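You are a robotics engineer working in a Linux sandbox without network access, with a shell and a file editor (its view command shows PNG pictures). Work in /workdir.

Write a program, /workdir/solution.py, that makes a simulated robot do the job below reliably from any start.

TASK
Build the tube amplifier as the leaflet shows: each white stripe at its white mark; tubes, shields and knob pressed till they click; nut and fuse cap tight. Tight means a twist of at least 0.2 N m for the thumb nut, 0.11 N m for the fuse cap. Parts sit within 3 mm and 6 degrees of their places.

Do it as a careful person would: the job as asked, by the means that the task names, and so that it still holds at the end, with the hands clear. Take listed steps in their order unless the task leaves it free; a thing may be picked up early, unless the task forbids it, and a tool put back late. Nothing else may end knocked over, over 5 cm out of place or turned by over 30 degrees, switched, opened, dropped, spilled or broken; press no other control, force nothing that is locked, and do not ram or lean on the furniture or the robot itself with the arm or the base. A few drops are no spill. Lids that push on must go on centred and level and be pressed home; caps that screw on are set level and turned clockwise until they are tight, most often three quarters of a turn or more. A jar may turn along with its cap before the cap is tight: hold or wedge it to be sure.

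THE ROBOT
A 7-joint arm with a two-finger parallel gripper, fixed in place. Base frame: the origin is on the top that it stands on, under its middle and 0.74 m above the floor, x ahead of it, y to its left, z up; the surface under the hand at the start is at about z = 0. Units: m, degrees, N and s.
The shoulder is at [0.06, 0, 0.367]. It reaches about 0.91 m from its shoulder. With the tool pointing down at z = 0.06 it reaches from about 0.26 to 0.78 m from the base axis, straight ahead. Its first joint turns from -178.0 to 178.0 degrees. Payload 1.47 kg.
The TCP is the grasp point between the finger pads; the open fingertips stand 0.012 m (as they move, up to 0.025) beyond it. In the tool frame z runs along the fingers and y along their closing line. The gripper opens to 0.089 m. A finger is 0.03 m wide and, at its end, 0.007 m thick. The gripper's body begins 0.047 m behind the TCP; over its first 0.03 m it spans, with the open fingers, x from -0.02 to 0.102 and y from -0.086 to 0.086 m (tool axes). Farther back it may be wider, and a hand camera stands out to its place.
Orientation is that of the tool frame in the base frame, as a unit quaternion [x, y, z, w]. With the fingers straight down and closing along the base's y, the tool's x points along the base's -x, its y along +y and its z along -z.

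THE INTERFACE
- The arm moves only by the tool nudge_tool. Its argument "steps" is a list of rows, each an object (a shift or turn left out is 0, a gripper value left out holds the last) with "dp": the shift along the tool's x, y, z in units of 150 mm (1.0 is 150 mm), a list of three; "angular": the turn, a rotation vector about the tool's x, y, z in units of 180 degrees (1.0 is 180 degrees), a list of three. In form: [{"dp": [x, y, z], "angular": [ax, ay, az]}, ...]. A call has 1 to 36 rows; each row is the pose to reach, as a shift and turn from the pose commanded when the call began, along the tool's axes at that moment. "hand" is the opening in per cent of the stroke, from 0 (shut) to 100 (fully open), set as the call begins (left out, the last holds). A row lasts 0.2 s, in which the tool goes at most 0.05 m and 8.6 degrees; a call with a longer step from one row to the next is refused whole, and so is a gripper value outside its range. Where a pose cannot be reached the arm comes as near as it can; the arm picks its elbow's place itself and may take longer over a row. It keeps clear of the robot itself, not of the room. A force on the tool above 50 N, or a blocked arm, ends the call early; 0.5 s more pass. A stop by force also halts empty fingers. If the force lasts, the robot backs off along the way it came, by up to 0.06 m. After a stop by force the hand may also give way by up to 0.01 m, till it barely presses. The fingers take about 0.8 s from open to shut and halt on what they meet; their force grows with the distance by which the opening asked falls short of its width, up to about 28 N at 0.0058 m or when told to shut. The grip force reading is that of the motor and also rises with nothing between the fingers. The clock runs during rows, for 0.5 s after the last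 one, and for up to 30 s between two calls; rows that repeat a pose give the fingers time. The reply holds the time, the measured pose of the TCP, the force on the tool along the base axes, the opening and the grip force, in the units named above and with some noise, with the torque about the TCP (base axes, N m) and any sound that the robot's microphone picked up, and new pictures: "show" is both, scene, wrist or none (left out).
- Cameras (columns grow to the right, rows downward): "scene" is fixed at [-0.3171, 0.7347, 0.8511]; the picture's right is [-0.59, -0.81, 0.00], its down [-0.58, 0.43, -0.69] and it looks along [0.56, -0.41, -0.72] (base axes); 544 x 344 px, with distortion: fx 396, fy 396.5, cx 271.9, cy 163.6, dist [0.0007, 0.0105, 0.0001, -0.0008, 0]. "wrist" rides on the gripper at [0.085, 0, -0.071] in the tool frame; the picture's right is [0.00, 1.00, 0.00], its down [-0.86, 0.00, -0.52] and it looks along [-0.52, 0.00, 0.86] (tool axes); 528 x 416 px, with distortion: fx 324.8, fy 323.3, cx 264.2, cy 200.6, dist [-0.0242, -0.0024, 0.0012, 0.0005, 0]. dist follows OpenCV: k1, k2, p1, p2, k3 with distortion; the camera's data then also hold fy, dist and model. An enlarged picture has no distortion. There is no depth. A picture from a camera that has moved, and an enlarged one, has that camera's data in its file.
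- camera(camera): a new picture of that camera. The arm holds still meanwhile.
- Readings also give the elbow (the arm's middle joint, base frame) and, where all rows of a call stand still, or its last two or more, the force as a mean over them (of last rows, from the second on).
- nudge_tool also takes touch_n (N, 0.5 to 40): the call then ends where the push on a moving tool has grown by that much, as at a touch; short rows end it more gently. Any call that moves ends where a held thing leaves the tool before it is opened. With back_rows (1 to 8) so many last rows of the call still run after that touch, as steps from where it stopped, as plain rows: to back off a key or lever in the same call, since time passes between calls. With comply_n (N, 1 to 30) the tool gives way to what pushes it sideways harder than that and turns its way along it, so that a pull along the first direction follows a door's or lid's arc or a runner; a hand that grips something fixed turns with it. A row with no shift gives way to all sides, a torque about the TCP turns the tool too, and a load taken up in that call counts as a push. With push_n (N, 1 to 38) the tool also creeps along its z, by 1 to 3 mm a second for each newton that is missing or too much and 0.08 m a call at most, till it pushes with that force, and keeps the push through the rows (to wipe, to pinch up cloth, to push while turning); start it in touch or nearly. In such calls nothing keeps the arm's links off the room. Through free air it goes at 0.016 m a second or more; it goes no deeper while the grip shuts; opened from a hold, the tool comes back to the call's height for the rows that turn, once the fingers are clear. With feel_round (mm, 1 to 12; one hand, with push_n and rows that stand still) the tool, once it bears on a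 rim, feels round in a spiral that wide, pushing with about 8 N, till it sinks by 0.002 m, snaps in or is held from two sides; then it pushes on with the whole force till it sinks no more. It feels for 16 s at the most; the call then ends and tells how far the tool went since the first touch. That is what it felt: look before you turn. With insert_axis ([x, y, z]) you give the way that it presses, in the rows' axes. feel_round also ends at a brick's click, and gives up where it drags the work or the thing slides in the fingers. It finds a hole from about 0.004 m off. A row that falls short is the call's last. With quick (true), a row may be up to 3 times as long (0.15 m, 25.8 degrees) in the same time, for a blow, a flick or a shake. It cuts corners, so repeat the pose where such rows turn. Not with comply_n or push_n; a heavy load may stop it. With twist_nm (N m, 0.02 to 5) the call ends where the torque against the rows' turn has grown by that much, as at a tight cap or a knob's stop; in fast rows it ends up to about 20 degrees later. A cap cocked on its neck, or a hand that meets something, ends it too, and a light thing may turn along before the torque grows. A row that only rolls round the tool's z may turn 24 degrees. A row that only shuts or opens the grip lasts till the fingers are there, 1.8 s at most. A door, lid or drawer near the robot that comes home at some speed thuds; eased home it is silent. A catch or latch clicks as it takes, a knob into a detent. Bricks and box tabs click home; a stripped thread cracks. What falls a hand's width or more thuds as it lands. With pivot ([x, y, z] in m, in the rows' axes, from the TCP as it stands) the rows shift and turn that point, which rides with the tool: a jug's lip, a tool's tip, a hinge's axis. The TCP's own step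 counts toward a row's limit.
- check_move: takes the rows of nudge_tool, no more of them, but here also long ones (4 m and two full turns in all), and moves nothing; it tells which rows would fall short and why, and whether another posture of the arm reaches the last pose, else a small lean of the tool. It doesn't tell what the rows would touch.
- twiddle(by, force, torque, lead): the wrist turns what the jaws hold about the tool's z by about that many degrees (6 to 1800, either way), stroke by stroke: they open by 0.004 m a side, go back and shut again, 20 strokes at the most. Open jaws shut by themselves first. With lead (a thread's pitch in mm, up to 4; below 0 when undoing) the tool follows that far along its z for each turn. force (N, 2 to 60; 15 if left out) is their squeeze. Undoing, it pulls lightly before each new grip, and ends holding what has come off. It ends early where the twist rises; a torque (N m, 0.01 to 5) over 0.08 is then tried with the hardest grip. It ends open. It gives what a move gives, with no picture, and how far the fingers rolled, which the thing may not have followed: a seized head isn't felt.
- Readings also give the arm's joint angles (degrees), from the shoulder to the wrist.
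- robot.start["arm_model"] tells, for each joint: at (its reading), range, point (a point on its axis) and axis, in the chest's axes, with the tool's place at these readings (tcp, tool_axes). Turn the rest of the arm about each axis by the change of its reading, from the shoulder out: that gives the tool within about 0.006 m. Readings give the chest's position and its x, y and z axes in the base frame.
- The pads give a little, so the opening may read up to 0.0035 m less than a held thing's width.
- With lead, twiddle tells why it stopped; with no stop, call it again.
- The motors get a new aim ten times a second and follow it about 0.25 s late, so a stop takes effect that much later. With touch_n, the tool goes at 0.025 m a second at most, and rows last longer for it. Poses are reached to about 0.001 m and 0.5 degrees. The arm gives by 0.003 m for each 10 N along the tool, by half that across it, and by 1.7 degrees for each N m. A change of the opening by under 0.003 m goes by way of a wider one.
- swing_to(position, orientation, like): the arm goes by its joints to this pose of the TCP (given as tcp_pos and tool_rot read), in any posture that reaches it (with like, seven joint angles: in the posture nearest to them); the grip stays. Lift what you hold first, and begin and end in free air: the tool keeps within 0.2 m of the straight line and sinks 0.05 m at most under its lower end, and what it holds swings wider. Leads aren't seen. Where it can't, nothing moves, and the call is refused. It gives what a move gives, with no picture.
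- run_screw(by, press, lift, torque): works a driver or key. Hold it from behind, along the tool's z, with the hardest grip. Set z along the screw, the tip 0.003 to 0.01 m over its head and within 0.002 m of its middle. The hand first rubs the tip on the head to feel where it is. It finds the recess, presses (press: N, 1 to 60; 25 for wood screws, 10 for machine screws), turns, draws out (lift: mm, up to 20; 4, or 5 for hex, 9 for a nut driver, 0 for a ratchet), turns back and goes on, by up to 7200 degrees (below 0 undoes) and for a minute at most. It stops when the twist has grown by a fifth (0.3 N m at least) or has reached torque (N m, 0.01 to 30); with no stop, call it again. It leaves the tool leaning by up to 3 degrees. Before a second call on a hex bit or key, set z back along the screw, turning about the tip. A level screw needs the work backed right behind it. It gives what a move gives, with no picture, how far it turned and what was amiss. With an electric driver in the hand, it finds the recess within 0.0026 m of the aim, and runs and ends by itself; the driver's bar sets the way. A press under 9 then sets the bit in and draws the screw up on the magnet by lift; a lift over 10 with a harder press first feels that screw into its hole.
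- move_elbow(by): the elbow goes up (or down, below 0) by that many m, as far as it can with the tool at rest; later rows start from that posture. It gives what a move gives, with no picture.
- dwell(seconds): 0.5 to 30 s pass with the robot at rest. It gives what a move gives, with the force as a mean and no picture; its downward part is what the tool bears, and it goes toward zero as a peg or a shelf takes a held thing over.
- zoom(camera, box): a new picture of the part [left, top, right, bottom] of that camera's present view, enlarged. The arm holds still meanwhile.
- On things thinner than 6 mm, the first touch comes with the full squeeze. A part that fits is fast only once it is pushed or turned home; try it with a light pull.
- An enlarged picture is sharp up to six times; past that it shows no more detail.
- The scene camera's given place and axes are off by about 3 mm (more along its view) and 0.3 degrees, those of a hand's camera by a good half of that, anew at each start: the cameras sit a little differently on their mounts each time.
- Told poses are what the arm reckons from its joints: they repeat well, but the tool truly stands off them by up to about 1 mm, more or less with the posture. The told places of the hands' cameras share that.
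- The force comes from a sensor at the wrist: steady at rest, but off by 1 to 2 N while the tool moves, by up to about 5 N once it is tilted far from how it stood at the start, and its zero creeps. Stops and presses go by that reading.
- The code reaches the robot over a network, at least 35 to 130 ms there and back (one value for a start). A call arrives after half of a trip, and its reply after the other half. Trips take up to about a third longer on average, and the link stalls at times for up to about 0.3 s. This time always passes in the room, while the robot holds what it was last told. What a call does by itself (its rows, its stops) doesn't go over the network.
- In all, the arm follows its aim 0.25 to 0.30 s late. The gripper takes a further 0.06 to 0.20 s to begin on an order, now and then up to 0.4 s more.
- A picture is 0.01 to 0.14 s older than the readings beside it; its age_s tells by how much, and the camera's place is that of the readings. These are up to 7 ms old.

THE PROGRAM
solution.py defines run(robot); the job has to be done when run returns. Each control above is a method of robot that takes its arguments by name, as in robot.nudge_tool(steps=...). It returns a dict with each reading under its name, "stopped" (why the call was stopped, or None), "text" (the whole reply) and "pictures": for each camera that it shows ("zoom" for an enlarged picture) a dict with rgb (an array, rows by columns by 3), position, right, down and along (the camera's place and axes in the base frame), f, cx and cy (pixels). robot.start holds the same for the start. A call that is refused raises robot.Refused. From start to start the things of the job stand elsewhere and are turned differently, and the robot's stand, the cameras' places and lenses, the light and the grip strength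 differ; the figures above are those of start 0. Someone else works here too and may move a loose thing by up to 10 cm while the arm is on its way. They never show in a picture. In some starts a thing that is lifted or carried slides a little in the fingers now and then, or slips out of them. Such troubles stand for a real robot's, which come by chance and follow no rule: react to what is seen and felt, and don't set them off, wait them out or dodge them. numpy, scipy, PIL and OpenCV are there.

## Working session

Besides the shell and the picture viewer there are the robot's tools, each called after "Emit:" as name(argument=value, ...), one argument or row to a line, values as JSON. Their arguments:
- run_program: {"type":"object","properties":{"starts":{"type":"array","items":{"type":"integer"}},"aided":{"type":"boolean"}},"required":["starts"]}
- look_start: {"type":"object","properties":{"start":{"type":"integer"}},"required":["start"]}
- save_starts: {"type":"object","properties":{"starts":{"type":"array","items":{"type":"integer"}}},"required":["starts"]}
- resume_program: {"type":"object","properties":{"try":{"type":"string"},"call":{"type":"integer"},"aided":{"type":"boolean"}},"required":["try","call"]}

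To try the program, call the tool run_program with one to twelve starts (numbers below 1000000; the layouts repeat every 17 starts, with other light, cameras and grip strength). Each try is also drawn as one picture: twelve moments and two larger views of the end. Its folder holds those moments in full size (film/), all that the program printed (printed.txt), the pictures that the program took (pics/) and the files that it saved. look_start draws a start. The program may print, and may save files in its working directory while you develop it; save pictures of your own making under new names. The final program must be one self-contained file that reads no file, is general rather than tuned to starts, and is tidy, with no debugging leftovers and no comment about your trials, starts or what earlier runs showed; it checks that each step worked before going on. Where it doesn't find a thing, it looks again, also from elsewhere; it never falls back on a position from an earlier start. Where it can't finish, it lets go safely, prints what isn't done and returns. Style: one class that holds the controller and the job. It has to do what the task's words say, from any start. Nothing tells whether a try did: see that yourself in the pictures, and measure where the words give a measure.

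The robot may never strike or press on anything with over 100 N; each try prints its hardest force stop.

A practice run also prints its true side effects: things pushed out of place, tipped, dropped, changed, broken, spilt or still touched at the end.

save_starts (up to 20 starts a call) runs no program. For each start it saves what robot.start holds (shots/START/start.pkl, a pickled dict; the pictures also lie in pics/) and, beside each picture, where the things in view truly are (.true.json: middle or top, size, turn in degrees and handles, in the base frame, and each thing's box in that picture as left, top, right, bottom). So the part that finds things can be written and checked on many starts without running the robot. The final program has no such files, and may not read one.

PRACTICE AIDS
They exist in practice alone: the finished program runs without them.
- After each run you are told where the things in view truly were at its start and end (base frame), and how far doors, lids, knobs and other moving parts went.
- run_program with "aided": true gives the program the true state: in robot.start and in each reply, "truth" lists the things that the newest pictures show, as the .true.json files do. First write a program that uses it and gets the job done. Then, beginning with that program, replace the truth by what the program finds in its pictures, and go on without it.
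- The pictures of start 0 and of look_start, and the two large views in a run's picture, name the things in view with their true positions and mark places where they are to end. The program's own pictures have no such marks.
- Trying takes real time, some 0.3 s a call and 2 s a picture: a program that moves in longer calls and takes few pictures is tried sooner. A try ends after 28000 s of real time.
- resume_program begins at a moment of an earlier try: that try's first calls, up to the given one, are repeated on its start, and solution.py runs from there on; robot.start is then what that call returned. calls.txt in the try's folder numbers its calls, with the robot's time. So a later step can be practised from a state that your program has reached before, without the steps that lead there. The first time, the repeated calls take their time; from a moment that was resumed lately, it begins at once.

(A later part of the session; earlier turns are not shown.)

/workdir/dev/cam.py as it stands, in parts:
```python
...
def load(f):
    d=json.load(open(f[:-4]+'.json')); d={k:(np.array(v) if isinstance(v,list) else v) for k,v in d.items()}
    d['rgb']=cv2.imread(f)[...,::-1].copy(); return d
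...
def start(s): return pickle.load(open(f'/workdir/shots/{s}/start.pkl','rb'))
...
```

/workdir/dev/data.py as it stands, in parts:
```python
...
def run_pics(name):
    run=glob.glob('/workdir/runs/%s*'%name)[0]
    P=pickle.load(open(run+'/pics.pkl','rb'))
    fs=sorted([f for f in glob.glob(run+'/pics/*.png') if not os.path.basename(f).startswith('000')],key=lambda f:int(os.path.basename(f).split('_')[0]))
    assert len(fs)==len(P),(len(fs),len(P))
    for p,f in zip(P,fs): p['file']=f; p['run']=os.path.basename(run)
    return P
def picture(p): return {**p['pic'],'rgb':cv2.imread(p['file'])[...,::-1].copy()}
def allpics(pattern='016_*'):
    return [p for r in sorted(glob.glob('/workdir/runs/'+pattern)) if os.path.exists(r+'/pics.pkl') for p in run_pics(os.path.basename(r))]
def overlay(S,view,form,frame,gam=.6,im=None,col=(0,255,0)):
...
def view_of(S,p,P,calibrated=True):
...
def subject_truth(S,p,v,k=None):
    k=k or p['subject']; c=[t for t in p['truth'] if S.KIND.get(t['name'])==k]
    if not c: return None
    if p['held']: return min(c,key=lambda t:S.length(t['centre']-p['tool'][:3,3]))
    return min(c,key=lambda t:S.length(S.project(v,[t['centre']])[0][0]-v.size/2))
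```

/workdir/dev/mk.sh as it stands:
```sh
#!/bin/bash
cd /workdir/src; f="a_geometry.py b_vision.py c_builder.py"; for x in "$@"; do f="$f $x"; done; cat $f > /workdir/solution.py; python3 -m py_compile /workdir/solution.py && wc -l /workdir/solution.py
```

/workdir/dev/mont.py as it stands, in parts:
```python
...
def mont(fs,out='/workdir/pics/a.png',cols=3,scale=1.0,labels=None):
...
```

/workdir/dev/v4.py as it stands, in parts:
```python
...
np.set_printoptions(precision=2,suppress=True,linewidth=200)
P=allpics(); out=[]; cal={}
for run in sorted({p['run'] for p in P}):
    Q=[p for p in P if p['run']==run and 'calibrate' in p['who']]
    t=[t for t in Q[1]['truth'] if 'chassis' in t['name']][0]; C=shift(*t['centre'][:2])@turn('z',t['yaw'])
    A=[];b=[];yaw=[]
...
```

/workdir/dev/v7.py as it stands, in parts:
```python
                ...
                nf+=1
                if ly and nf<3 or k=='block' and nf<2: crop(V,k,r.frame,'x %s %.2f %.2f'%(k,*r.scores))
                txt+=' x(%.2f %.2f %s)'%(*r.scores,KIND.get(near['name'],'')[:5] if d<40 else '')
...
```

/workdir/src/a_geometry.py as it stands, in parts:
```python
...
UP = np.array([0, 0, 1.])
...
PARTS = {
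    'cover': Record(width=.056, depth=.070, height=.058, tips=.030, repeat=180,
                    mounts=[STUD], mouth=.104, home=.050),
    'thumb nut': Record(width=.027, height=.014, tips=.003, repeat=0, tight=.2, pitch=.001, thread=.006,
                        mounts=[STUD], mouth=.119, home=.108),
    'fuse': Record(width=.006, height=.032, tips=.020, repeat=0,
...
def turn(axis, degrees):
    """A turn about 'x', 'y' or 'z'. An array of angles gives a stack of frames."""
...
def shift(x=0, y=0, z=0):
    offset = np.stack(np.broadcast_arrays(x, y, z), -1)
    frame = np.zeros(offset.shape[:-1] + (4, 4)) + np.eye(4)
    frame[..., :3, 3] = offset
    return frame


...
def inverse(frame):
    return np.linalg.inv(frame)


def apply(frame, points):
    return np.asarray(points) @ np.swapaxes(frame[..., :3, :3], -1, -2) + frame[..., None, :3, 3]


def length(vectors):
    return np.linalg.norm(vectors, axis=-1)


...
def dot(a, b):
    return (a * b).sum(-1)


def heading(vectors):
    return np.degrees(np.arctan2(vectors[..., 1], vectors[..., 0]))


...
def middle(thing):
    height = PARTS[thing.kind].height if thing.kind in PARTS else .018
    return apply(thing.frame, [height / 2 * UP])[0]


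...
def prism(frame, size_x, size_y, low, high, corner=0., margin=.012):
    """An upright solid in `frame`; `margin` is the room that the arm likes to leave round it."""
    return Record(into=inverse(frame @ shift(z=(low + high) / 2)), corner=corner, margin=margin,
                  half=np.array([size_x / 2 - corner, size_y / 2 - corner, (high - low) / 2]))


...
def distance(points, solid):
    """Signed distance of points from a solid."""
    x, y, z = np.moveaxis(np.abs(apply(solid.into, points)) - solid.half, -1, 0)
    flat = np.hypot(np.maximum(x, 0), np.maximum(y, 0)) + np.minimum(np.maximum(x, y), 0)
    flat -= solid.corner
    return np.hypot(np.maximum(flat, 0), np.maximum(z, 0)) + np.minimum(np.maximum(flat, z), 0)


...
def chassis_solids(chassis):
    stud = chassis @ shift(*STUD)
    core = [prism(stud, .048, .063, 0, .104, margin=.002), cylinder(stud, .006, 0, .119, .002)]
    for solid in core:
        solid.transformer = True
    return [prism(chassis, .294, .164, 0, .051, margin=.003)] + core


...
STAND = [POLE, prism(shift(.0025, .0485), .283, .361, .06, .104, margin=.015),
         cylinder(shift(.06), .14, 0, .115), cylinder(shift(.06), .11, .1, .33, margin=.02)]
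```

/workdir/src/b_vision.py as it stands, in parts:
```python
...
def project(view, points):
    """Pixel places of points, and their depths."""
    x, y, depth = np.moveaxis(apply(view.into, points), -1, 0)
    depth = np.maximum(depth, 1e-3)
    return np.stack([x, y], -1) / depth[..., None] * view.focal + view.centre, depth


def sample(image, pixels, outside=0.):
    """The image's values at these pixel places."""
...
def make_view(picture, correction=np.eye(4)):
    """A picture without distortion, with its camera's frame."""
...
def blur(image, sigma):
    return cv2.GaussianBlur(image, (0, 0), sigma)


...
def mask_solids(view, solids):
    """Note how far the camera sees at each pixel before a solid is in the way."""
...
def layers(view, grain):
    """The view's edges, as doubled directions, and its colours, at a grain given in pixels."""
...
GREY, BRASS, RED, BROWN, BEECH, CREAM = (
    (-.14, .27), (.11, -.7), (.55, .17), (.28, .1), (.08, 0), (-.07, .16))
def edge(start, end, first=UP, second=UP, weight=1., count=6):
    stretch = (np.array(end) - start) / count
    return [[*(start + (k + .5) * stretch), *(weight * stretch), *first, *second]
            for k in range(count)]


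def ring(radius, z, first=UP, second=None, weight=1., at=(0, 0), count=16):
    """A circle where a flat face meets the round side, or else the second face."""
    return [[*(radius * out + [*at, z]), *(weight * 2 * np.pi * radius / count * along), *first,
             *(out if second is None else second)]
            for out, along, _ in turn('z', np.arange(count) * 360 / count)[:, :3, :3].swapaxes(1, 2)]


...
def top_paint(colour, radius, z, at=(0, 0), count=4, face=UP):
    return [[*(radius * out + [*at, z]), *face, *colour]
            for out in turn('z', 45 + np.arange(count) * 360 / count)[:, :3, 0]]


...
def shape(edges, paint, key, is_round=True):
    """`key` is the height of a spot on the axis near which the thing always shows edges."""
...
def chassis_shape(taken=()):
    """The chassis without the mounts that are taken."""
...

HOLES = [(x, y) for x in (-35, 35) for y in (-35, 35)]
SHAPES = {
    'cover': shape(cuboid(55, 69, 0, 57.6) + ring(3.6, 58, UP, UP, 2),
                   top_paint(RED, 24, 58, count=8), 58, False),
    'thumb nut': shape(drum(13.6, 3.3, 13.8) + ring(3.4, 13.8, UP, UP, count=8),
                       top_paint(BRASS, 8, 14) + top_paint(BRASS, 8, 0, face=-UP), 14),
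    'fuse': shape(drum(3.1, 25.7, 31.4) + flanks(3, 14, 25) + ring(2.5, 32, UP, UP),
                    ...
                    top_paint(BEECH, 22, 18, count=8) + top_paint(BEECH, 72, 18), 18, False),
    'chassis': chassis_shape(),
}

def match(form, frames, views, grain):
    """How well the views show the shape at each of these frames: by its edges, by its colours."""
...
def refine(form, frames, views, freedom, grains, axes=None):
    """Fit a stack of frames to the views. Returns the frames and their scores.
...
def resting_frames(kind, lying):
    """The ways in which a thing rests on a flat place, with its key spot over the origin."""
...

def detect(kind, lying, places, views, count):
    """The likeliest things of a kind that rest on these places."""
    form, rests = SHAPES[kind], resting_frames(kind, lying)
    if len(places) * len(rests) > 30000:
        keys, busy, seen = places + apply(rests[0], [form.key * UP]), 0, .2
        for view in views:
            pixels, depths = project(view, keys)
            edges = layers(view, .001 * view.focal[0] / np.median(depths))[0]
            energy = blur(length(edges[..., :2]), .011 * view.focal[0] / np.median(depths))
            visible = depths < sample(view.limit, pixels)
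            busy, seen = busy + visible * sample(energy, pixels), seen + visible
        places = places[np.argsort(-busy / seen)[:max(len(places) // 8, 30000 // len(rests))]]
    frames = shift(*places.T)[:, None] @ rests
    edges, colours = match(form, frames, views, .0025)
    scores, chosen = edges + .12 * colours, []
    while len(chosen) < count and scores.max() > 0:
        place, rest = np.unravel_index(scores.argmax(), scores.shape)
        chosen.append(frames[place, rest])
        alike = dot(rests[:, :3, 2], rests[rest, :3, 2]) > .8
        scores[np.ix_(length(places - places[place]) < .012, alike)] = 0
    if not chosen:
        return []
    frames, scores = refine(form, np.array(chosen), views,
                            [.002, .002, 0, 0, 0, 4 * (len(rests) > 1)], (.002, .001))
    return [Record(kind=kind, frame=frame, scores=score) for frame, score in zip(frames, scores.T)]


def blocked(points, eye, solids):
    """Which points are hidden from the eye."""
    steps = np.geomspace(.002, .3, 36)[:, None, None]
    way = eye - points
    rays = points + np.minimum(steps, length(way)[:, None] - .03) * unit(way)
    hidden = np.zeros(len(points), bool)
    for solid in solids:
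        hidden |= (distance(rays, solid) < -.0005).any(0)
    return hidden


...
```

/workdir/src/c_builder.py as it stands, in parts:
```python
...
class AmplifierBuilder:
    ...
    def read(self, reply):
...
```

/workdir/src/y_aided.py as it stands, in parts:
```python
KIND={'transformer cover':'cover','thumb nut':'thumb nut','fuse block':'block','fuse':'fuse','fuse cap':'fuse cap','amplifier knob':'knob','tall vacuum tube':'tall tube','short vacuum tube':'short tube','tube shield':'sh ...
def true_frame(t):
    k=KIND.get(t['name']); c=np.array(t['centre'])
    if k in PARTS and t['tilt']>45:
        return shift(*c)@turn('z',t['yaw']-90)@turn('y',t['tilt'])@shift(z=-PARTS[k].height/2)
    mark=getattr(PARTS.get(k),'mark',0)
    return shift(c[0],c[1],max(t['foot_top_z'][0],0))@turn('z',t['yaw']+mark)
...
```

View /workdir/pics/a.png

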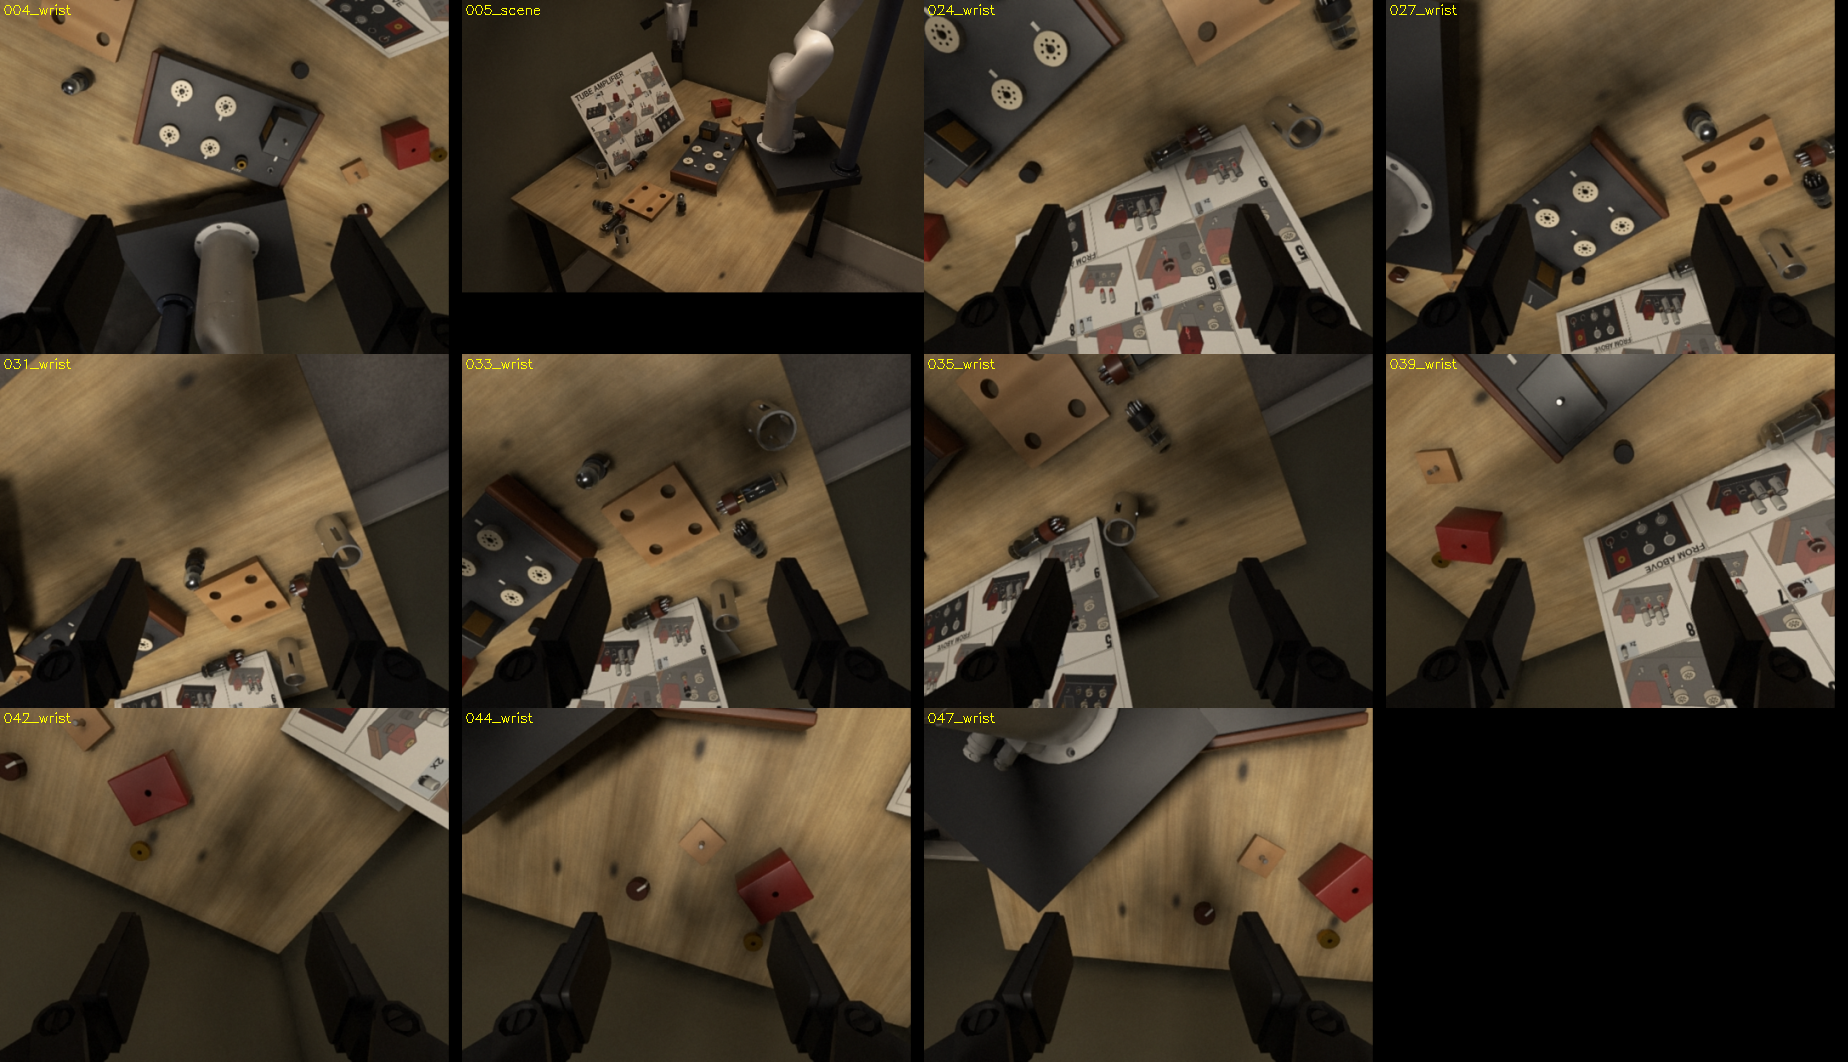

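```bash
cd /workdir && python3 - <<'EOF'
p='/workdir/src/b_vision.py'; s=open(p).read()
s=s.replace("""    'chassis': chassis_shape(),
""","""    'socket': shape(ring(16.7, 63, UP, UP), top_paint(CREAM, 11, 63), 63),
    'chassis': chassis_shape(),
    'leaflet': leaflet_shape(),
""")
s=s.replace("""HOLES = [""","""def leaflet_shape():
    corners = np.array([(-210, -94, 0), (210, -94, 0), (210, 48, 265), (-210, 48, 265)])
    front = (0, -.88, .47)
    edges = [row for k in range(4) for row in edge(corners[k - 1], corners[k], front, UP, count=16)]
    paint = [[*(row[:3] + .04 * (corners.mean(0) - row[:3])), *front, *GREY] for row in edges]
    return shape(edges, paint, 0, False)


HOLES = [""")
s=s.replace("""def blocked(points""","""def best_fit(form, frames, views, grain):
    \"\"\"The best of many frames for a large thing that stands on the table, and its edge score.\"\"\"
    frames = frames.reshape(-1, 4, 4)
    edges, colours = match(form, frames, views, grain)
    frames, scores = refine(form, frames[np.argsort(-edges - .1 * colours)[:12]], views,
                            [grain, grain, 0, 0, 0, 1.5], (grain, grain / 2, .002))
    return frames[scores[0].argmax()], scores[0].max()


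def find_chassis(views):
    \"\"\"Search all round the robot for sockets, and fit the chassis to them.\"\"\"
    ticks = np.arange(-.6, .6, .005)
    places = np.array([(x, y, 0) for x in ticks for y in ticks if .1 < np.hypot(x, y) < .6])
    sockets = np.array([thing.frame for thing in detect('socket', False, places, views, 24)])
    mounts = np.array(PARTS['tall tube'].mounts + PARTS['short tube'].mounts)
    poses = turn('z', np.arange(0, 360, 3.))[:, None] @ shift(*-mounts.T)
    return best_fit(SHAPES['chassis'], sockets[:, None, None] @ poses, views, .004)


def find_leaflet(views, table):
    ticks = np.arange(-.2, .2, .01)
    places = shift(*np.meshgrid(ticks, .25 + ticks / 2))[..., None, :, :]
    return best_fit(SHAPES['leaflet'], table @ places @ turn('z', np.arange(-12, 13, 2)), views, .008)


def blocked(points""")
open(p,'w').write(s)
EOF
dev/mk.sh y_aided.py; cat > dev/w3.py <<'EOF'
import sys; sys.path[:0]=['/workdir','/workdir/dev']
from data import *; import mont; from solution import *; import solution as S, time
np.set_printoptions(precision=2,suppress=True,linewidth=200)
def start_view(run,cam):
    j=json.load(open(run+'/pics/000_%s.json'%cam)); return j
out=[];labs=[]
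for r in sorted(glob.glob('runs/019*')+glob.glob('runs/020*')):
    P=run_pics(os.path.basename(r)); st=pickle.loads(P[3]['state']); n=int(r.split('start')[1])%17
    for pic in (pickle.load(open('shots/%d/start.pkl'%n,'rb'))['pictures']['scene'],picture(P[1])):
        v=make_view(pic); t0=time.time(); C,sc=find_chassis([v]); t1=time.time()-t0; d=inverse(st['chassis'])@C
        print(r[-7:],'chassis %.2f'%sc,(d[:2,3]*1000).round(),heading(d[:3,0]).round(),'%.1fs'%t1,end=' | ')
        if length(d[:2,3])>.02: out.append(overlay(S,v,SHAPES['chassis'],C)); labs.append(r)
    V=[v,view_of(S,P[0],P,False)]; v.wood=V[1].wood
    t0=time.time(); L,sc=find_leaflet(V,st['table']); t1=time.time()-t0; st=pickle.loads(P[-1]['state']); d=inverse(st['leaflet'])@L
    print('leaflet %.2f'%sc,(d[:2,3]*1000).round(),heading(d[:3,0]).round(),'%.1fs'%t1)
    if length(d[:2,3])>.02: out.append(overlay(S,v,SHAPES['leaflet'],L)); labs.append(r)
if out: mont.mont(out,cols=3,labels=labs)
EOF
python3 dev/w3.py
```

```text
1387 /workdir/solution.py
start68 chassis 0.90 [2. 7.] 0.0 1.1s | start68 chassis 0.61 [1. 1.] 1.0 0.6s | leaflet 1.02 [-1. -0.] 0.0 0.2s
start69 chassis 1.02 [-2.  4.] -1.0 0.7s | start69 chassis 1.04 [ 1. -2.] -0.0 0.9s | leaflet 0.85 [1. 0.] -1.0 0.3s
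start70 chassis 0.95 [-6. -4.] -0.0 0.6s | start70 chassis 0.93 [-0. -2.] -1.0 1.1s | leaflet 0.98 [4. 3.] -1.0 0.3s
start71 chassis 0.94 [-2.  3.] 0.0 0.8s | start71 chassis 0.93 [-2.  3.] 0.0 0.8s | leaflet 1.00 [2. 9.] -0.0 0.2s
start72 chassis 1.00 [-3.  0.] -0.0 0.7s | start72 chassis 1.04 [ 1. -5.] -0.0 1.1s | leaflet 1.02 [ 2. -2.] -1.0 0.3s
start73 chassis 0.94 [-9. -6.] 0.0 0.8s | start73 chassis 0.98 [ 3. 11.] 0.0 0.6s | leaflet 0.85 [ 4. 16.] -1.0 0.2s
start74 chassis 1.02 [-2.  4.] -0.0 0.7s | start74 chassis 0.89 [-8. -7.] -0.0 0.9s | leaflet 1.07 [-8. -3.] -0.0 0.2s
start75 chassis 0.89 [ 4. -2.] 0.0 0.7s | start75 chassis 0.96 [-2.  9.] 0.0 0.4s | leaflet 1.03 [-4. 10.] 0.0 0.2s
start76 chassis 0.96 [4. 9.] 0.0 0.5s | start76 chassis 0.93 [1. 2.] -0.0 0.5s | leaflet 0.98 [3. 9.] -1.0 0.2s
start77 chassis 0.90 [6. 3.] 0.0 0.5s | start77 chassis 0.90 [2. 9.] 0.0 0.5s | leaflet 0.82 [ 7. 18.] -1.0 0.2s
start78 chassis 0.61 [22. 22.] 1.0 0.6s | start78 chassis 0.97 [6. 2.] 1.0 0.9s | leaflet 0.89 [4. 3.] -0.0 0.6s
start79 chassis 0.92 [-1. -0.] -0.0 0.7s | start79 chassis 0.91 [ 1. -3.] 0.0 0.5s | leaflet 0.89 [4. 5.] -0.0 0.3s
start80 chassis 0.96 [-4. -2.] -0.0 0.5s | start80 chassis 0.98 [1. 3.] -0.0 0.5s | leaflet 0.99 [0. 7.] 0.0 0.2s
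start81 chassis 0.97 [10.  1.] 0.0 0.5s | start81 chassis 0.95 [1. 0.] -0.0 0.5s | leaflet 0.89 [ 6. 10.] -1.0 0.2s
start82 chassis 0.88 [12. 15.] 0.0 0.5s | start82 chassis 0.83 [8. 6.] 0.0 0.5s | leaflet 0.94 [12. 13.] -1.0 0.2s
start83 chassis 0.93 [-1.  5.] -0.0 0.5s | start83 chassis 0.98 [7. 3.] -0.0 0.5s | leaflet 0.83 [ 7. 18.] 1.0 0.2s
start84 chassis 0.91 [1. 4.] -1.0 0.5s | start84 chassis 0.94 [-5.  7.] -0.0 0.5s | leaflet 0.74 [-2. 17.] -1.0 0.3s
```

```bash
cd /workdir && sed -i "s/P=allpics(); out=\[\]; cal={}/P=allpics(sys.argv[1]); out=[]; cal=pickle.load(open('dev\/cal.pkl','rb'))/" dev/v4.py && sed -i "s/if 'chassis' in t\['name'\]\]\[0\]/if 'chassis' in t['name']][0]/; s/t in Q\[1\]\['truth'\]/q in Q for t in q['truth']/" dev/v4.py && (python3 dev/v4.py '019*'; python3 dev/v4.py '020*') | grep cam
```

```text
   cam [ 0.11 -0.45 -1.64] chassis err [-1.33 -0.22] res [-0.25 -0.21  0.06 -0.01  0.35 -0.02  0.27 -0.14 -0.04]
   cam [ 0.24  2.3  -3.88] chassis err [-1.17 -0.62] res [-0.06 -0.07  0.16 -0.02  0.12 -0.16  0.09 -0.04  0.  ]
   cam [ 1.21  0.28 -2.38] chassis err [-0.37 -1.05] res [ 0.07 -0.11  0.35 -0.06  0.06  0.11 -0.01  0.05 -0.46]
   cam [ 2.04  0.57 -0.18] chassis err [-0.54 -1.17] res [-0.11  0.12 -0.2   0.21 -0.03  0.28 -0.1  -0.09 -0.08]
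   cam [ 0.16 -0.7  -1.47] chassis err [ 0.27 -0.25] res [-0.18 -0.03 -0.22  0.11  0.14  0.03  0.07 -0.11  0.19]
   cam [-0.35  0.58  1.87] chassis err [-0.5  -1.45] res [-0.08  0.1  -0.36  0.16  0.    0.37 -0.08 -0.11 -0.  ]
   cam [0.31 1.01 0.35] chassis err [-1.63 -0.63] res [-0.03 -0.05 -0.27 -0.03  0.06  0.28  0.05 -0.   -0.01]
   cam [1.5  1.07 0.92] chassis err [ 1.5  -0.27] res [-0.19 -0.07 -0.22  0.07  0.17 -0.01  0.12 -0.11  0.22]
   cam [-1.23  1.98  0.84] chassis err [ 1.81 -0.29] res [-0.15  0.15 -0.09  0.24  0.01 -0.04 -0.09 -0.16  0.18]
   cam [-1.54 -0.32  1.39] chassis err [ 1.   -1.49] res [-0.02  0.03 -0.08  0.08 -0.03  0.3  -0.06  0.   -0.22]
   cam [0.75 2.17 0.1 ] chassis err [ 0.43 -0.73] res [-0.07  0.1  -0.14  0.12 -0.05  0.3  -0.05 -0.05 -0.16]
   cam [-0.03 -1.71 -1.97] chassis err [0.55 1.87] res [ 0.11  0.15  0.37  0.06 -0.19 -0.31 -0.17  0.04 -0.06]
   cam [ 1.41 -0.99 -0.26] chassis err [-0.46  0.32] res [-0.05  0.03 -0.26  0.06  0.02  0.08 -0.02 -0.05  0.18]
   cam [-0.82  1.54  0.4 ] chassis err [ 1.09 -0.23] res [ 0.02 -0.03  0.08 -0.03  0.01  0.01  0.01  0.02 -0.08]
   cam [-0.2   0.74 -1.56] chassis err [-1.33 -1.08] res [-0.09  0.03  0.14  0.09  0.06  0.05 -0.   -0.09 -0.19]
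   cam [ 0.68 -1.85  0.5 ] chassis err [1.44 0.18] res [-0.03  0.02  0.21  0.07  0.1   0.24 -0.04 -0.12 -0.45]
   cam [-0.58  3.12 -1.01] chassis err [0.88 1.17] res [-0.08 -0.22  0.02 -0.13  0.21 -0.13  0.22  0.01  0.11]
```

```bash
cd /workdir && python3 - <<'EOF'
p='/workdir/src/b_vision.py'; s=open(p).read()
a=s.index("def detect("); b=s.index("def best_fit")
s=s[:a]+'''def busiest(places, views, count):
    """The places round which the views show most edges."""
    busy, seen = 0, .2
    for view in views:
        pixels, depths = project(view, places)
        visible = depths < sample(view.limit, pixels)
        if visible.any():
            scale = view.focal[0] / np.median(depths[visible])
            energy = blur(length(layers(view, .001 * scale)[0][..., :2]), .011 * scale)
            busy, seen = busy + visible * sample(energy, pixels), seen + visible
    return np.argsort(-busy / seen + np.zeros(len(places)))[:count]


def detect(kind, lying, places, views, count):
    """The likeliest things of a kind that rest on these places."""
    form, rests = SHAPES[kind], resting_frames(kind, lying)
    if kind in PARTS:
        keys = places + apply(rests[0], [form.key * UP])
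        places = places[busiest(keys, views, max(len(places) // 10, 10000 // len(rests)))]
    frames = shift(*places.T)[:, None] @ rests
    edges, colours = match(form, frames, views, .0025 if kind != 'holder' else .004)
    scores, chosen = edges + .12 * colours, []
    while len(chosen) < count and scores.max(initial=0) > 0:
        place, rest = np.unravel_index(scores.argmax(), scores.shape)
        chosen.append(frames[place, rest])
        alike = dot(rests[:, :3, 2], rests[rest, :3, 2]) > .8
        scores[np.ix_(length(places - places[place]) < .012, alike)] = 0
    if not chosen:
        return []
    frames, scores = refine(form, np.array(chosen), views,
                            [.002, .002, 0, 0, 0, 4 * (len(rests) > 1)], (.002, .001))
    return [Record(kind=kind, frame=frame, scores=score) for frame, score in zip(frames, scores.T)]


'''+s[b:]
open(p,'w').write(s)
EOF
dev/mk.sh y_aided.py; cat > dev/w4.py <<'EOF'
import sys; sys.path[:0]=['/workdir','/workdir/dev']
from data import *; import mont; from solution import *; import solution as S, time, collections
np.set_printoptions(precision=2,suppress=True,linewidth=200)
cal=pickle.load(open('dev/cal.pkl','rb'))
def load(run):
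    P=run_pics(run); Q=[p for p in P if ('survey' in p['who'] or 'sweep' in p['who']) and p['camera']=='wrist']
    st=pickle.loads(Q[-1]['state']); T=list({(t['name'],tuple(np.round(t['centre'],2))):t for p in Q for t in p['truth']}.values())
    V=[view_of(S,p,P) for p in Q]; C=cal[run][1]
    card=st['leaflet']@shift(y=-.094)@turn('x',-28)
    sol=STAND+chassis_solids(C)+[prism(card@shift(y=.002),.42,.004,0,.3)]
    for v in V: mask_solids(v,sol)
    return st,T,V,C
if __name__=='__main__':
  res={}
  for run in sorted(os.path.basename(r) for r in glob.glob('runs/'+sys.argv[1])):
    st,T,V,C=load(run)
    def grid(step):
        g=np.array([[x,y,0] for x in np.arange(-.48,.481,step) for y in np.arange(-.4,.401,step)]); pl=apply(st['table'],g)
        ok=distance(pl+.02*UP,chassis_solids(C)[0])>.008
        ok&=distance(pl,prism(st['leaflet'],.42,.19,-.1,.1))>.003
        return pl[ok]
    pl=grid(.004); print(run)
    for k,ly in [('holder',0),('block',0),('cover',0),('thumb nut',0),('fuse cap',0),('knob',0),('shield',0),('short tube',0),('tall tube',0),('tall tube',1),('short tube',1)]:
        t0=time.time(); p=pl if k in PARTS else grid(.008 if k=='holder' else .005)
        if k=='tall tube' and not ly: p=p[:0]
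        c=detect(k,ly,p,V,10)
        if 'tube' in k and not ly: c+=detect(k,ly,apply(holder.frame,np.c_[np.array(HOLES)/1000,[.005]*4]),V,4)
        c.sort(key=lambda r:-r.scores[0]-.3*r.scores[1])
        if k=='holder': holder=c[0]
        tr=[t for t in T if KIND.get(t['name'])==k and (t['tilt']>45)==ly]; txt=''; nf=0
        for r in c:
            m=middle(r); near=min([t for t in T if t['name']!='fuse'],key=lambda t:length((t['centre']-m)[:2])); d=length((near['centre']-m)[:2])*1000
            r.good=near in tr and d<8; r.near=KIND.get(near['name'],'') if d<40 else ''
            if r.good: txt+=' OK(%.2f %.2f d%.0f)'%(*r.scores,d); tr.remove(near)
            elif nf<3: nf+=1; txt+=' x(%.2f %.2f %s)'%(*r.scores,r.near[:5])
        res[run,k,ly]=c
        print('  %-10s %d %.1fs'%(k,ly,time.time()-t0),txt,'MISSED'*len(tr))
  pickle.dump(res,open('dev/x/cand_%s.pkl'%sys.argv[1][:3],'wb'))
EOF
export OMP_NUM_THREADS=1; (python3 dev/w4.py '019*' > dev/x/o1.txt & python3 dev/w4.py '020*' > dev/x/o2.txt; wait); cat dev/x/o1.txt | head -50;  grep -h MISSED dev/x/o?.txt
```

```text
1394 /workdir/solution.py
019_start68
  holder     0 3.9s  OK(0.66 0.32 d2) x(0.56 0.45 ) x(0.59 0.26 ) x(0.63 -0.01 ) 
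  block      0 3.4s  OK(0.75 0.43 d1) x(0.42 0.64 ) x(0.47 0.46 ) x(0.48 0.42 ) 
  cover      0 1.5s  OK(0.89 0.95 d1) x(0.89 0.95 cover) x(0.89 0.95 cover) x(0.87 0.95 cover) 
  thumb nut  0 0.4s  OK(0.87 0.71 d2) x(0.62 -0.43 fuse ) x(0.50 -0.27 knob) x(0.31 0.25 ) 
  fuse cap   0 0.4s  OK(0.86 0.87 d0) x(0.52 0.90 short) x(0.31 0.77 short) x(0.22 0.93 tall ) 
  knob       0 0.4s  OK(0.82 0.55 d2) x(0.58 -0.47 fuse ) x(0.40 -0.01 short) x(0.32 0.23 ) 
  shield     0 0.4s  OK(0.85 0.92 d2) x(0.85 0.92 shiel) OK(0.60 0.74 d2) x(0.20 0.73 ) x(0.18 0.78 ) 
  short tube 0 0.6s  OK(0.64 0.93 d2) OK(0.60 0.91 d2) x(0.46 0.90 short) x(0.29 0.66 tall ) x(0.24 0.64 tall ) 
  tall tube  0 0.2s  OK(0.59 0.64 d1) x(0.36 0.54 short) x(0.12 -0.00 ) 
  tall tube  1 4.0s  OK(0.47 0.78 d2) x(0.24 0.31 knob) x(0.27 0.17 ) x(0.24 0.23 knob) 
  short tube 1 3.8s  x(0.32 0.72 tall ) x(0.31 0.73 tall ) x(0.27 0.61 short) 
019_start69
  holder     0 3.1s  OK(0.86 0.43 d1) x(0.45 0.31 ) x(0.44 0.23 ) x(0.45 0.16 ) 
  block      0 3.6s  OK(0.69 0.51 d3) x(0.47 0.47 ) x(0.60 0.00 ) x(0.59 0.00 ) 
  cover      0 1.6s  OK(0.96 0.94 d2) x(0.96 0.94 cover) x(0.95 0.94 cover) x(0.88 0.94 cover) 
  thumb nut  0 0.5s  OK(0.87 0.86 d3) x(0.64 -0.37 fuse ) x(0.55 -0.32 knob) x(0.28 0.25 ) 
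  fuse cap   0 0.6s  OK(0.96 0.93 d2) x(0.48 0.88 short) x(0.25 0.94 tall ) x(0.31 0.73 short) 
  knob       0 0.4s  OK(0.79 0.45 d2) x(0.32 0.60 cover) x(0.31 0.57 cover) x(0.44 0.00 short) 
  shield     0 0.4s  OK(0.80 0.83 d1) OK(0.66 0.85 d1) x(0.15 0.78 ) x(0.17 0.69 ) x(0.13 0.78 ) 
  short tube 0 0.6s  OK(0.55 0.92 d1) OK(0.55 0.90 d2) x(0.41 0.91 short) x(0.27 0.44 shiel) x(0.25 0.47 fuse ) 
  tall tube  0 0.1s  x(0.29 0.54 short) x(0.07 0.25 ) x(0.08 0.03 ) 
  tall tube  1 4.1s  OK(0.48 0.72 d1) OK(0.45 0.79 d2) x(0.33 0.23 tall ) x(0.33 0.10 ) x(0.42 -0.17 ) 
  short tube 1 3.3s  x(0.27 0.80 tall ) x(0.25 0.83 ) x(0.26 0.80 tall ) 
019_start70
  holder     0 2.7s  OK(0.91 0.54 d1) x(0.43 0.43 ) x(0.46 0.28 ) x(0.53 0.00 ) 
  block      0 3.1s  OK(0.74 0.50 d2) x(0.56 0.28 ) x(0.61 0.00 ) x(0.54 0.15 ) 
  cover      0 1.3s  OK(0.87 0.91 d1) x(0.86 0.91 cover) x(0.86 0.91 cover) x(0.85 0.91 cover) 
  thumb nut  0 0.4s  OK(0.95 0.91 d1) x(0.58 -0.37 fuse ) x(0.52 -0.20 knob) x(0.46 -0.23 short) 
  fuse cap   0 0.4s  OK(0.89 0.91 d1) x(0.56 0.86 short) x(0.55 0.76 short) x(0.24 0.95 ) 
  knob       0 0.4s  OK(0.81 0.60 d1) x(0.81 0.59 knob) x(0.39 0.45 tall ) x(0.58 -0.46 fuse ) 
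  shield     0 0.4s  OK(0.89 0.94 d2) x(0.89 0.94 shiel) OK(0.85 0.89 d1) x(0.33 0.27 ) x(0.23 0.50 short) 
  short tube 0 0.6s  OK(0.55 0.91 d2) x(0.54 0.90 short) OK(0.46 0.91 d2) x(0.11 0.93 ) x(0.26 0.38 fuse ) 
  tall tube  0 0.1s  x(0.07 0.12 ) x(0.07 0.03 ) x(0.07 -0.02 ) 
  tall tube  1 3.0s  OK(0.45 0.84 d1) OK(0.46 0.70 d1) x(0.46 0.70 tall ) x(0.16 0.89 ) x(0.15 0.90 ) 
  short tube 1 2.6s  x(0.28 0.83 tall ) x(0.19 0.91 ) x(0.21 0.83 tall ) 
019_start71
  holder     0 1.9s  OK(0.81 0.39 d3) x(0.51 0.04 ) x(0.45 0.22 ) x(0.52 0.00 ) 
  block      0 2.2s  OK(0.69 0.56 d3) x(0.58 0.00 ) x(0.55 0.00 ) x(0.55 0.00 ) 
  cover      0 1.3s  OK(0.87 0.97 d2) x(0.87 0.97 cover) x(0.87 0.97 cover) x(0.86 0.97 cover) 
  thumb nut  0 0.4s  OK(0.87 0.90 d3) x(0.87 0.90 thumb) x(0.59 -0.37 fuse ) x(0.41 -0.24 short) 
  fuse cap   0 0.4s  OK(0.90 0.93 d2) x(0.56 0.88 short) x(0.56 0.82 short) x(0.35 0.89 short) 
  knob       0 0.3s  OK(0.50 0.72 d3) x(0.30 0.65 cover) x(0.26 0.70 cover) x(0.37 0.29 tall ) 
  shield     0 0.3s  OK(0.92 0.90 d2) OK(0.80 0.93 d2) x(0.72 0.90 shiel) x(0.22 0.63 ) x(0.32 0.28 shiel) 
  short tube 0 0.5s  OK(0.50 0.92 d3) OK(0.50 0.89 d3) x(0.50 0.89 short) x(0.30 0.80 shiel) x(0.26 0.64 tall ) 
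  tall tube  0 0.1s  OK(0.49 0.63 d2) x(0.09 -0.03 ) x(0.05 0.03 ) x(0.08 -0.05 ) 
  tall tube  1 3.7s  OK(0.39 0.38 d3) x(0.28 0.52 tall ) x(0.25 0.38 tall ) x(0.26 0.33 ) 
  short tube 1 3.5s  x(0.28 0.91 tall ) x(0.29 0.83 tall ) x(0.20 0.91 ) 
019_start72
  holder     0 3.5s  x(0.64 0.00 ) x(0.62 0.00 ) OK(0.53 0.24 d3) x(0.57 0.00 ) 
  tall tube  0 0.0s  MISSEDMISSED
  cover      0 1.0s  x(0.40 0.80 cover) x(0.31 0.82 cover) x(0.24 0.64 cover) MISSED
  shield     0 0.3s  OK(0.96 0.92 d1) x(0.25 0.79 ) x(0.28 0.36 ) x(0.21 0.56 ) MISSED
```

```bash
cd /workdir && grep -h -B12 MISSED dev/x/o?.txt | grep -E "start|MISSED"; cat > dev/w5.py <<'EOF'
import sys; sys.path[:0]=['/workdir','/workdir/dev']
from data import *; from solution import *; import collections
R={**pickle.load(open('dev/x/cand_019.pkl','rb')),**pickle.load(open('dev/x/cand_020.pkl','rb'))}
G=collections.defaultdict(lambda:[[],[],[]])
for (run,k,ly),c in R.items():
    for r in c:
        if r.good: G[k,ly][0].append((*r.scores,run[-2:]))
        elif not r.near: G[k,ly][1].append((*r.scores,run[-2:]))
        elif r.near!=k: G[k,ly][2].append((*r.scores,run[-2:]+r.near[:5]))
w=lambda e:e[0]+.3*e[1]
for k,(a,b,c) in G.items():
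    f=lambda L:' '.join('(%.2f %.2f %s)'%e for e in L)
    print(k,len(a),'median %.2f'%np.median([w(e) for e in a]),'\n   true ',f(sorted(a,key=w)[:4]),'\n   free ',f(sorted(b,key=w)[::-1][:4]),'\n   other',f(sorted(c,key=w)[::-1][:4]))
EOF
python3 dev/w5.py
```

```text
019_start72
  tall tube  0 0.0s  MISSEDMISSED
020_start80
  cover      0 1.0s  x(0.40 0.80 cover) x(0.31 0.82 cover) x(0.24 0.64 cover) MISSED
  shield     0 0.3s  OK(0.96 0.92 d1) x(0.25 0.79 ) x(0.28 0.36 ) x(0.21 0.56 ) MISSED
('holder', 0) 17 median 0.93 
   true  (0.53 0.24 72) (0.66 0.32 68) (0.71 0.29 82) (0.76 0.30 78) 
   free  (0.62 0.40 79) (0.58 0.52 79) (0.55 0.55 79) (0.66 0.17 81) 
   other 
('block', 0) 17 median 0.92 
   true  (0.61 0.34 82) (0.70 0.24 84) (0.69 0.51 69) (0.68 0.60 78) 
   free  (0.80 0.00 72) (0.77 0.00 72) (0.77 0.00 80) (0.71 0.00 72) 
   other (0.51 0.57 74cover) (0.43 0.68 82cover) (0.28 0.46 78cover)
('cover', 0) 16 median 1.16 
   true  (0.40 0.79 82) (0.87 0.91 70) (0.86 0.96 79) (0.86 0.95 78) 
   free  (0.23 0.63 75) (0.39 0.10 69) (0.27 0.47 71) (0.23 0.42 75) 
   other (0.22 0.40 75fuse ) (0.33 -0.02 68shiel) (0.30 -0.00 82tall ) (0.26 0.10 82tall )
('thumb nut', 0) 17 median 1.13 
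   true  (0.70 0.92 81) (0.85 0.49 82) (0.83 0.80 78) (0.87 0.71 68) 
   free  (0.40 0.13 84) (0.35 0.25 80) (0.34 0.29 72) (0.39 0.12 84) 
   other (0.67 -0.37 77fuse ) (0.65 -0.40 84fuse ) (0.64 -0.37 69fuse ) (0.64 -0.39 81fuse )
('fuse cap', 0) 17 median 1.19 
   true  (0.85 0.92 79) (0.86 0.87 68) (0.87 0.89 82) (0.89 0.91 70) 
   free  (0.24 0.95 70) (0.51 -0.00 69) (0.27 0.81 84) (0.27 0.75 68) 
   other (0.58 0.87 79short) (0.58 0.86 74short) (0.58 0.84 79short) (0.56 0.86 76short)
('knob', 0) 17 median 0.98 
   true  (0.50 0.72 71) (0.69 0.19 84) (0.75 0.39 79) (0.76 0.50 81) 
   free  (0.29 0.82 80) (0.25 0.77 74) (0.25 0.69 76) (0.22 0.76 74) 
   other (0.56 0.44 79tall ) (0.43 0.68 83tall ) (0.44 0.54 76tall ) (0.41 0.60 80tall )
('shield', 0) 33 median 1.07 
   true  (0.60 0.74 68) (0.68 0.71 72) (0.66 0.85 69) (0.73 0.86 79) 
   free  (0.25 0.79 80) (0.23 0.83 83) (0.23 0.83 83) (0.29 0.54 81) 
   other (0.36 0.33 82tall ) (0.27 0.46 82tall ) (0.25 0.49 72tall ) (0.23 0.50 70short)
('short tube', 0) 31 median 0.80 
   true  (0.32 0.90 78) (0.38 0.93 82) (0.46 0.88 72) (0.45 0.93 83) 
   free  (0.24 0.53 81) (0.11 0.95 76) (0.11 0.93 70) (0.16 0.73 83) 
   other (0.42 0.66 84fuse ) (0.30 0.80 71shiel) (0.31 0.78 72tall ) (0.31 0.78 72tall )
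('tall tube', 0) 8 median 0.72 
   true  (0.45 0.66 78) (0.49 0.63 71) (0.54 0.56 79) (0.54 0.60 75) 
   free  (0.19 0.67 83) (0.11 0.33 83) (0.07 0.25 69) (0.11 0.09 78) 
   other (0.36 0.54 68short) (0.33 0.54 80short) (0.29 0.54 69short) (0.27 0.51 73short)
('tall tube', 1) 24 median 0.67 
   true  (0.39 0.38 71) (0.38 0.54 76) (0.36 0.75 78) (0.39 0.70 84) 
   free  (0.34 0.61 76) (0.42 0.27 72) (0.24 0.81 81) (0.31 0.53 80) 
   other (0.35 0.24 80shiel) (0.28 0.48 80shiel) (0.24 0.54 81short) (0.29 0.29 75fuse )
('short tube', 1) 3 median 0.56 
   true  (0.37 0.49 78) (0.38 0.60 76) (0.55 0.88 81) 
   free  (0.57 0.00 76) (0.56 -0.06 77) (0.29 0.80 73) (0.29 0.78 78) 
   other (0.30 0.86 75fuse ) (0.28 0.91 71tall ) (0.29 0.86 75fuse ) (0.27 0.91 80tall )
```

```bash
cd /workdir && cat > dev/w6.py <<'EOF'
import sys; sys.path[:0]=['/workdir','/workdir/dev']
from data import *; import mont; from solution import *; import solution as S
P=allpics('019*')+allpics('020*'); out=[];labs=[]
for p in P:
    if 'inspect' in p['who'] and p['subject']==sys.argv[1]:
        v=view_of(S,p,P); t=subject_truth(S,p,v)
        if t is None or (t['tilt']>45)!=int(sys.argv[2]): continue
        F,sc=refine(SHAPES[p['subject']],true_frame(t)[None],[v],[.002,.002,0,0,0,3*int(sys.argv[2])],(.002,.001,.0006))
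        out.append(overlay(S,v,SHAPES[p['subject']] if len(out)%2 else None,F[0])); labs.append('%s %.2f %.2f'%(p['run'][-2:],*sc[:,0]))
n=int(sys.argv[3]); mont.mont(out[n:n+12],cols=4,scale=.75,labels=labs[n:]); print(len(out))
EOF
python3 dev/w6.py 'tall tube' 1 0
```

```text
48
```

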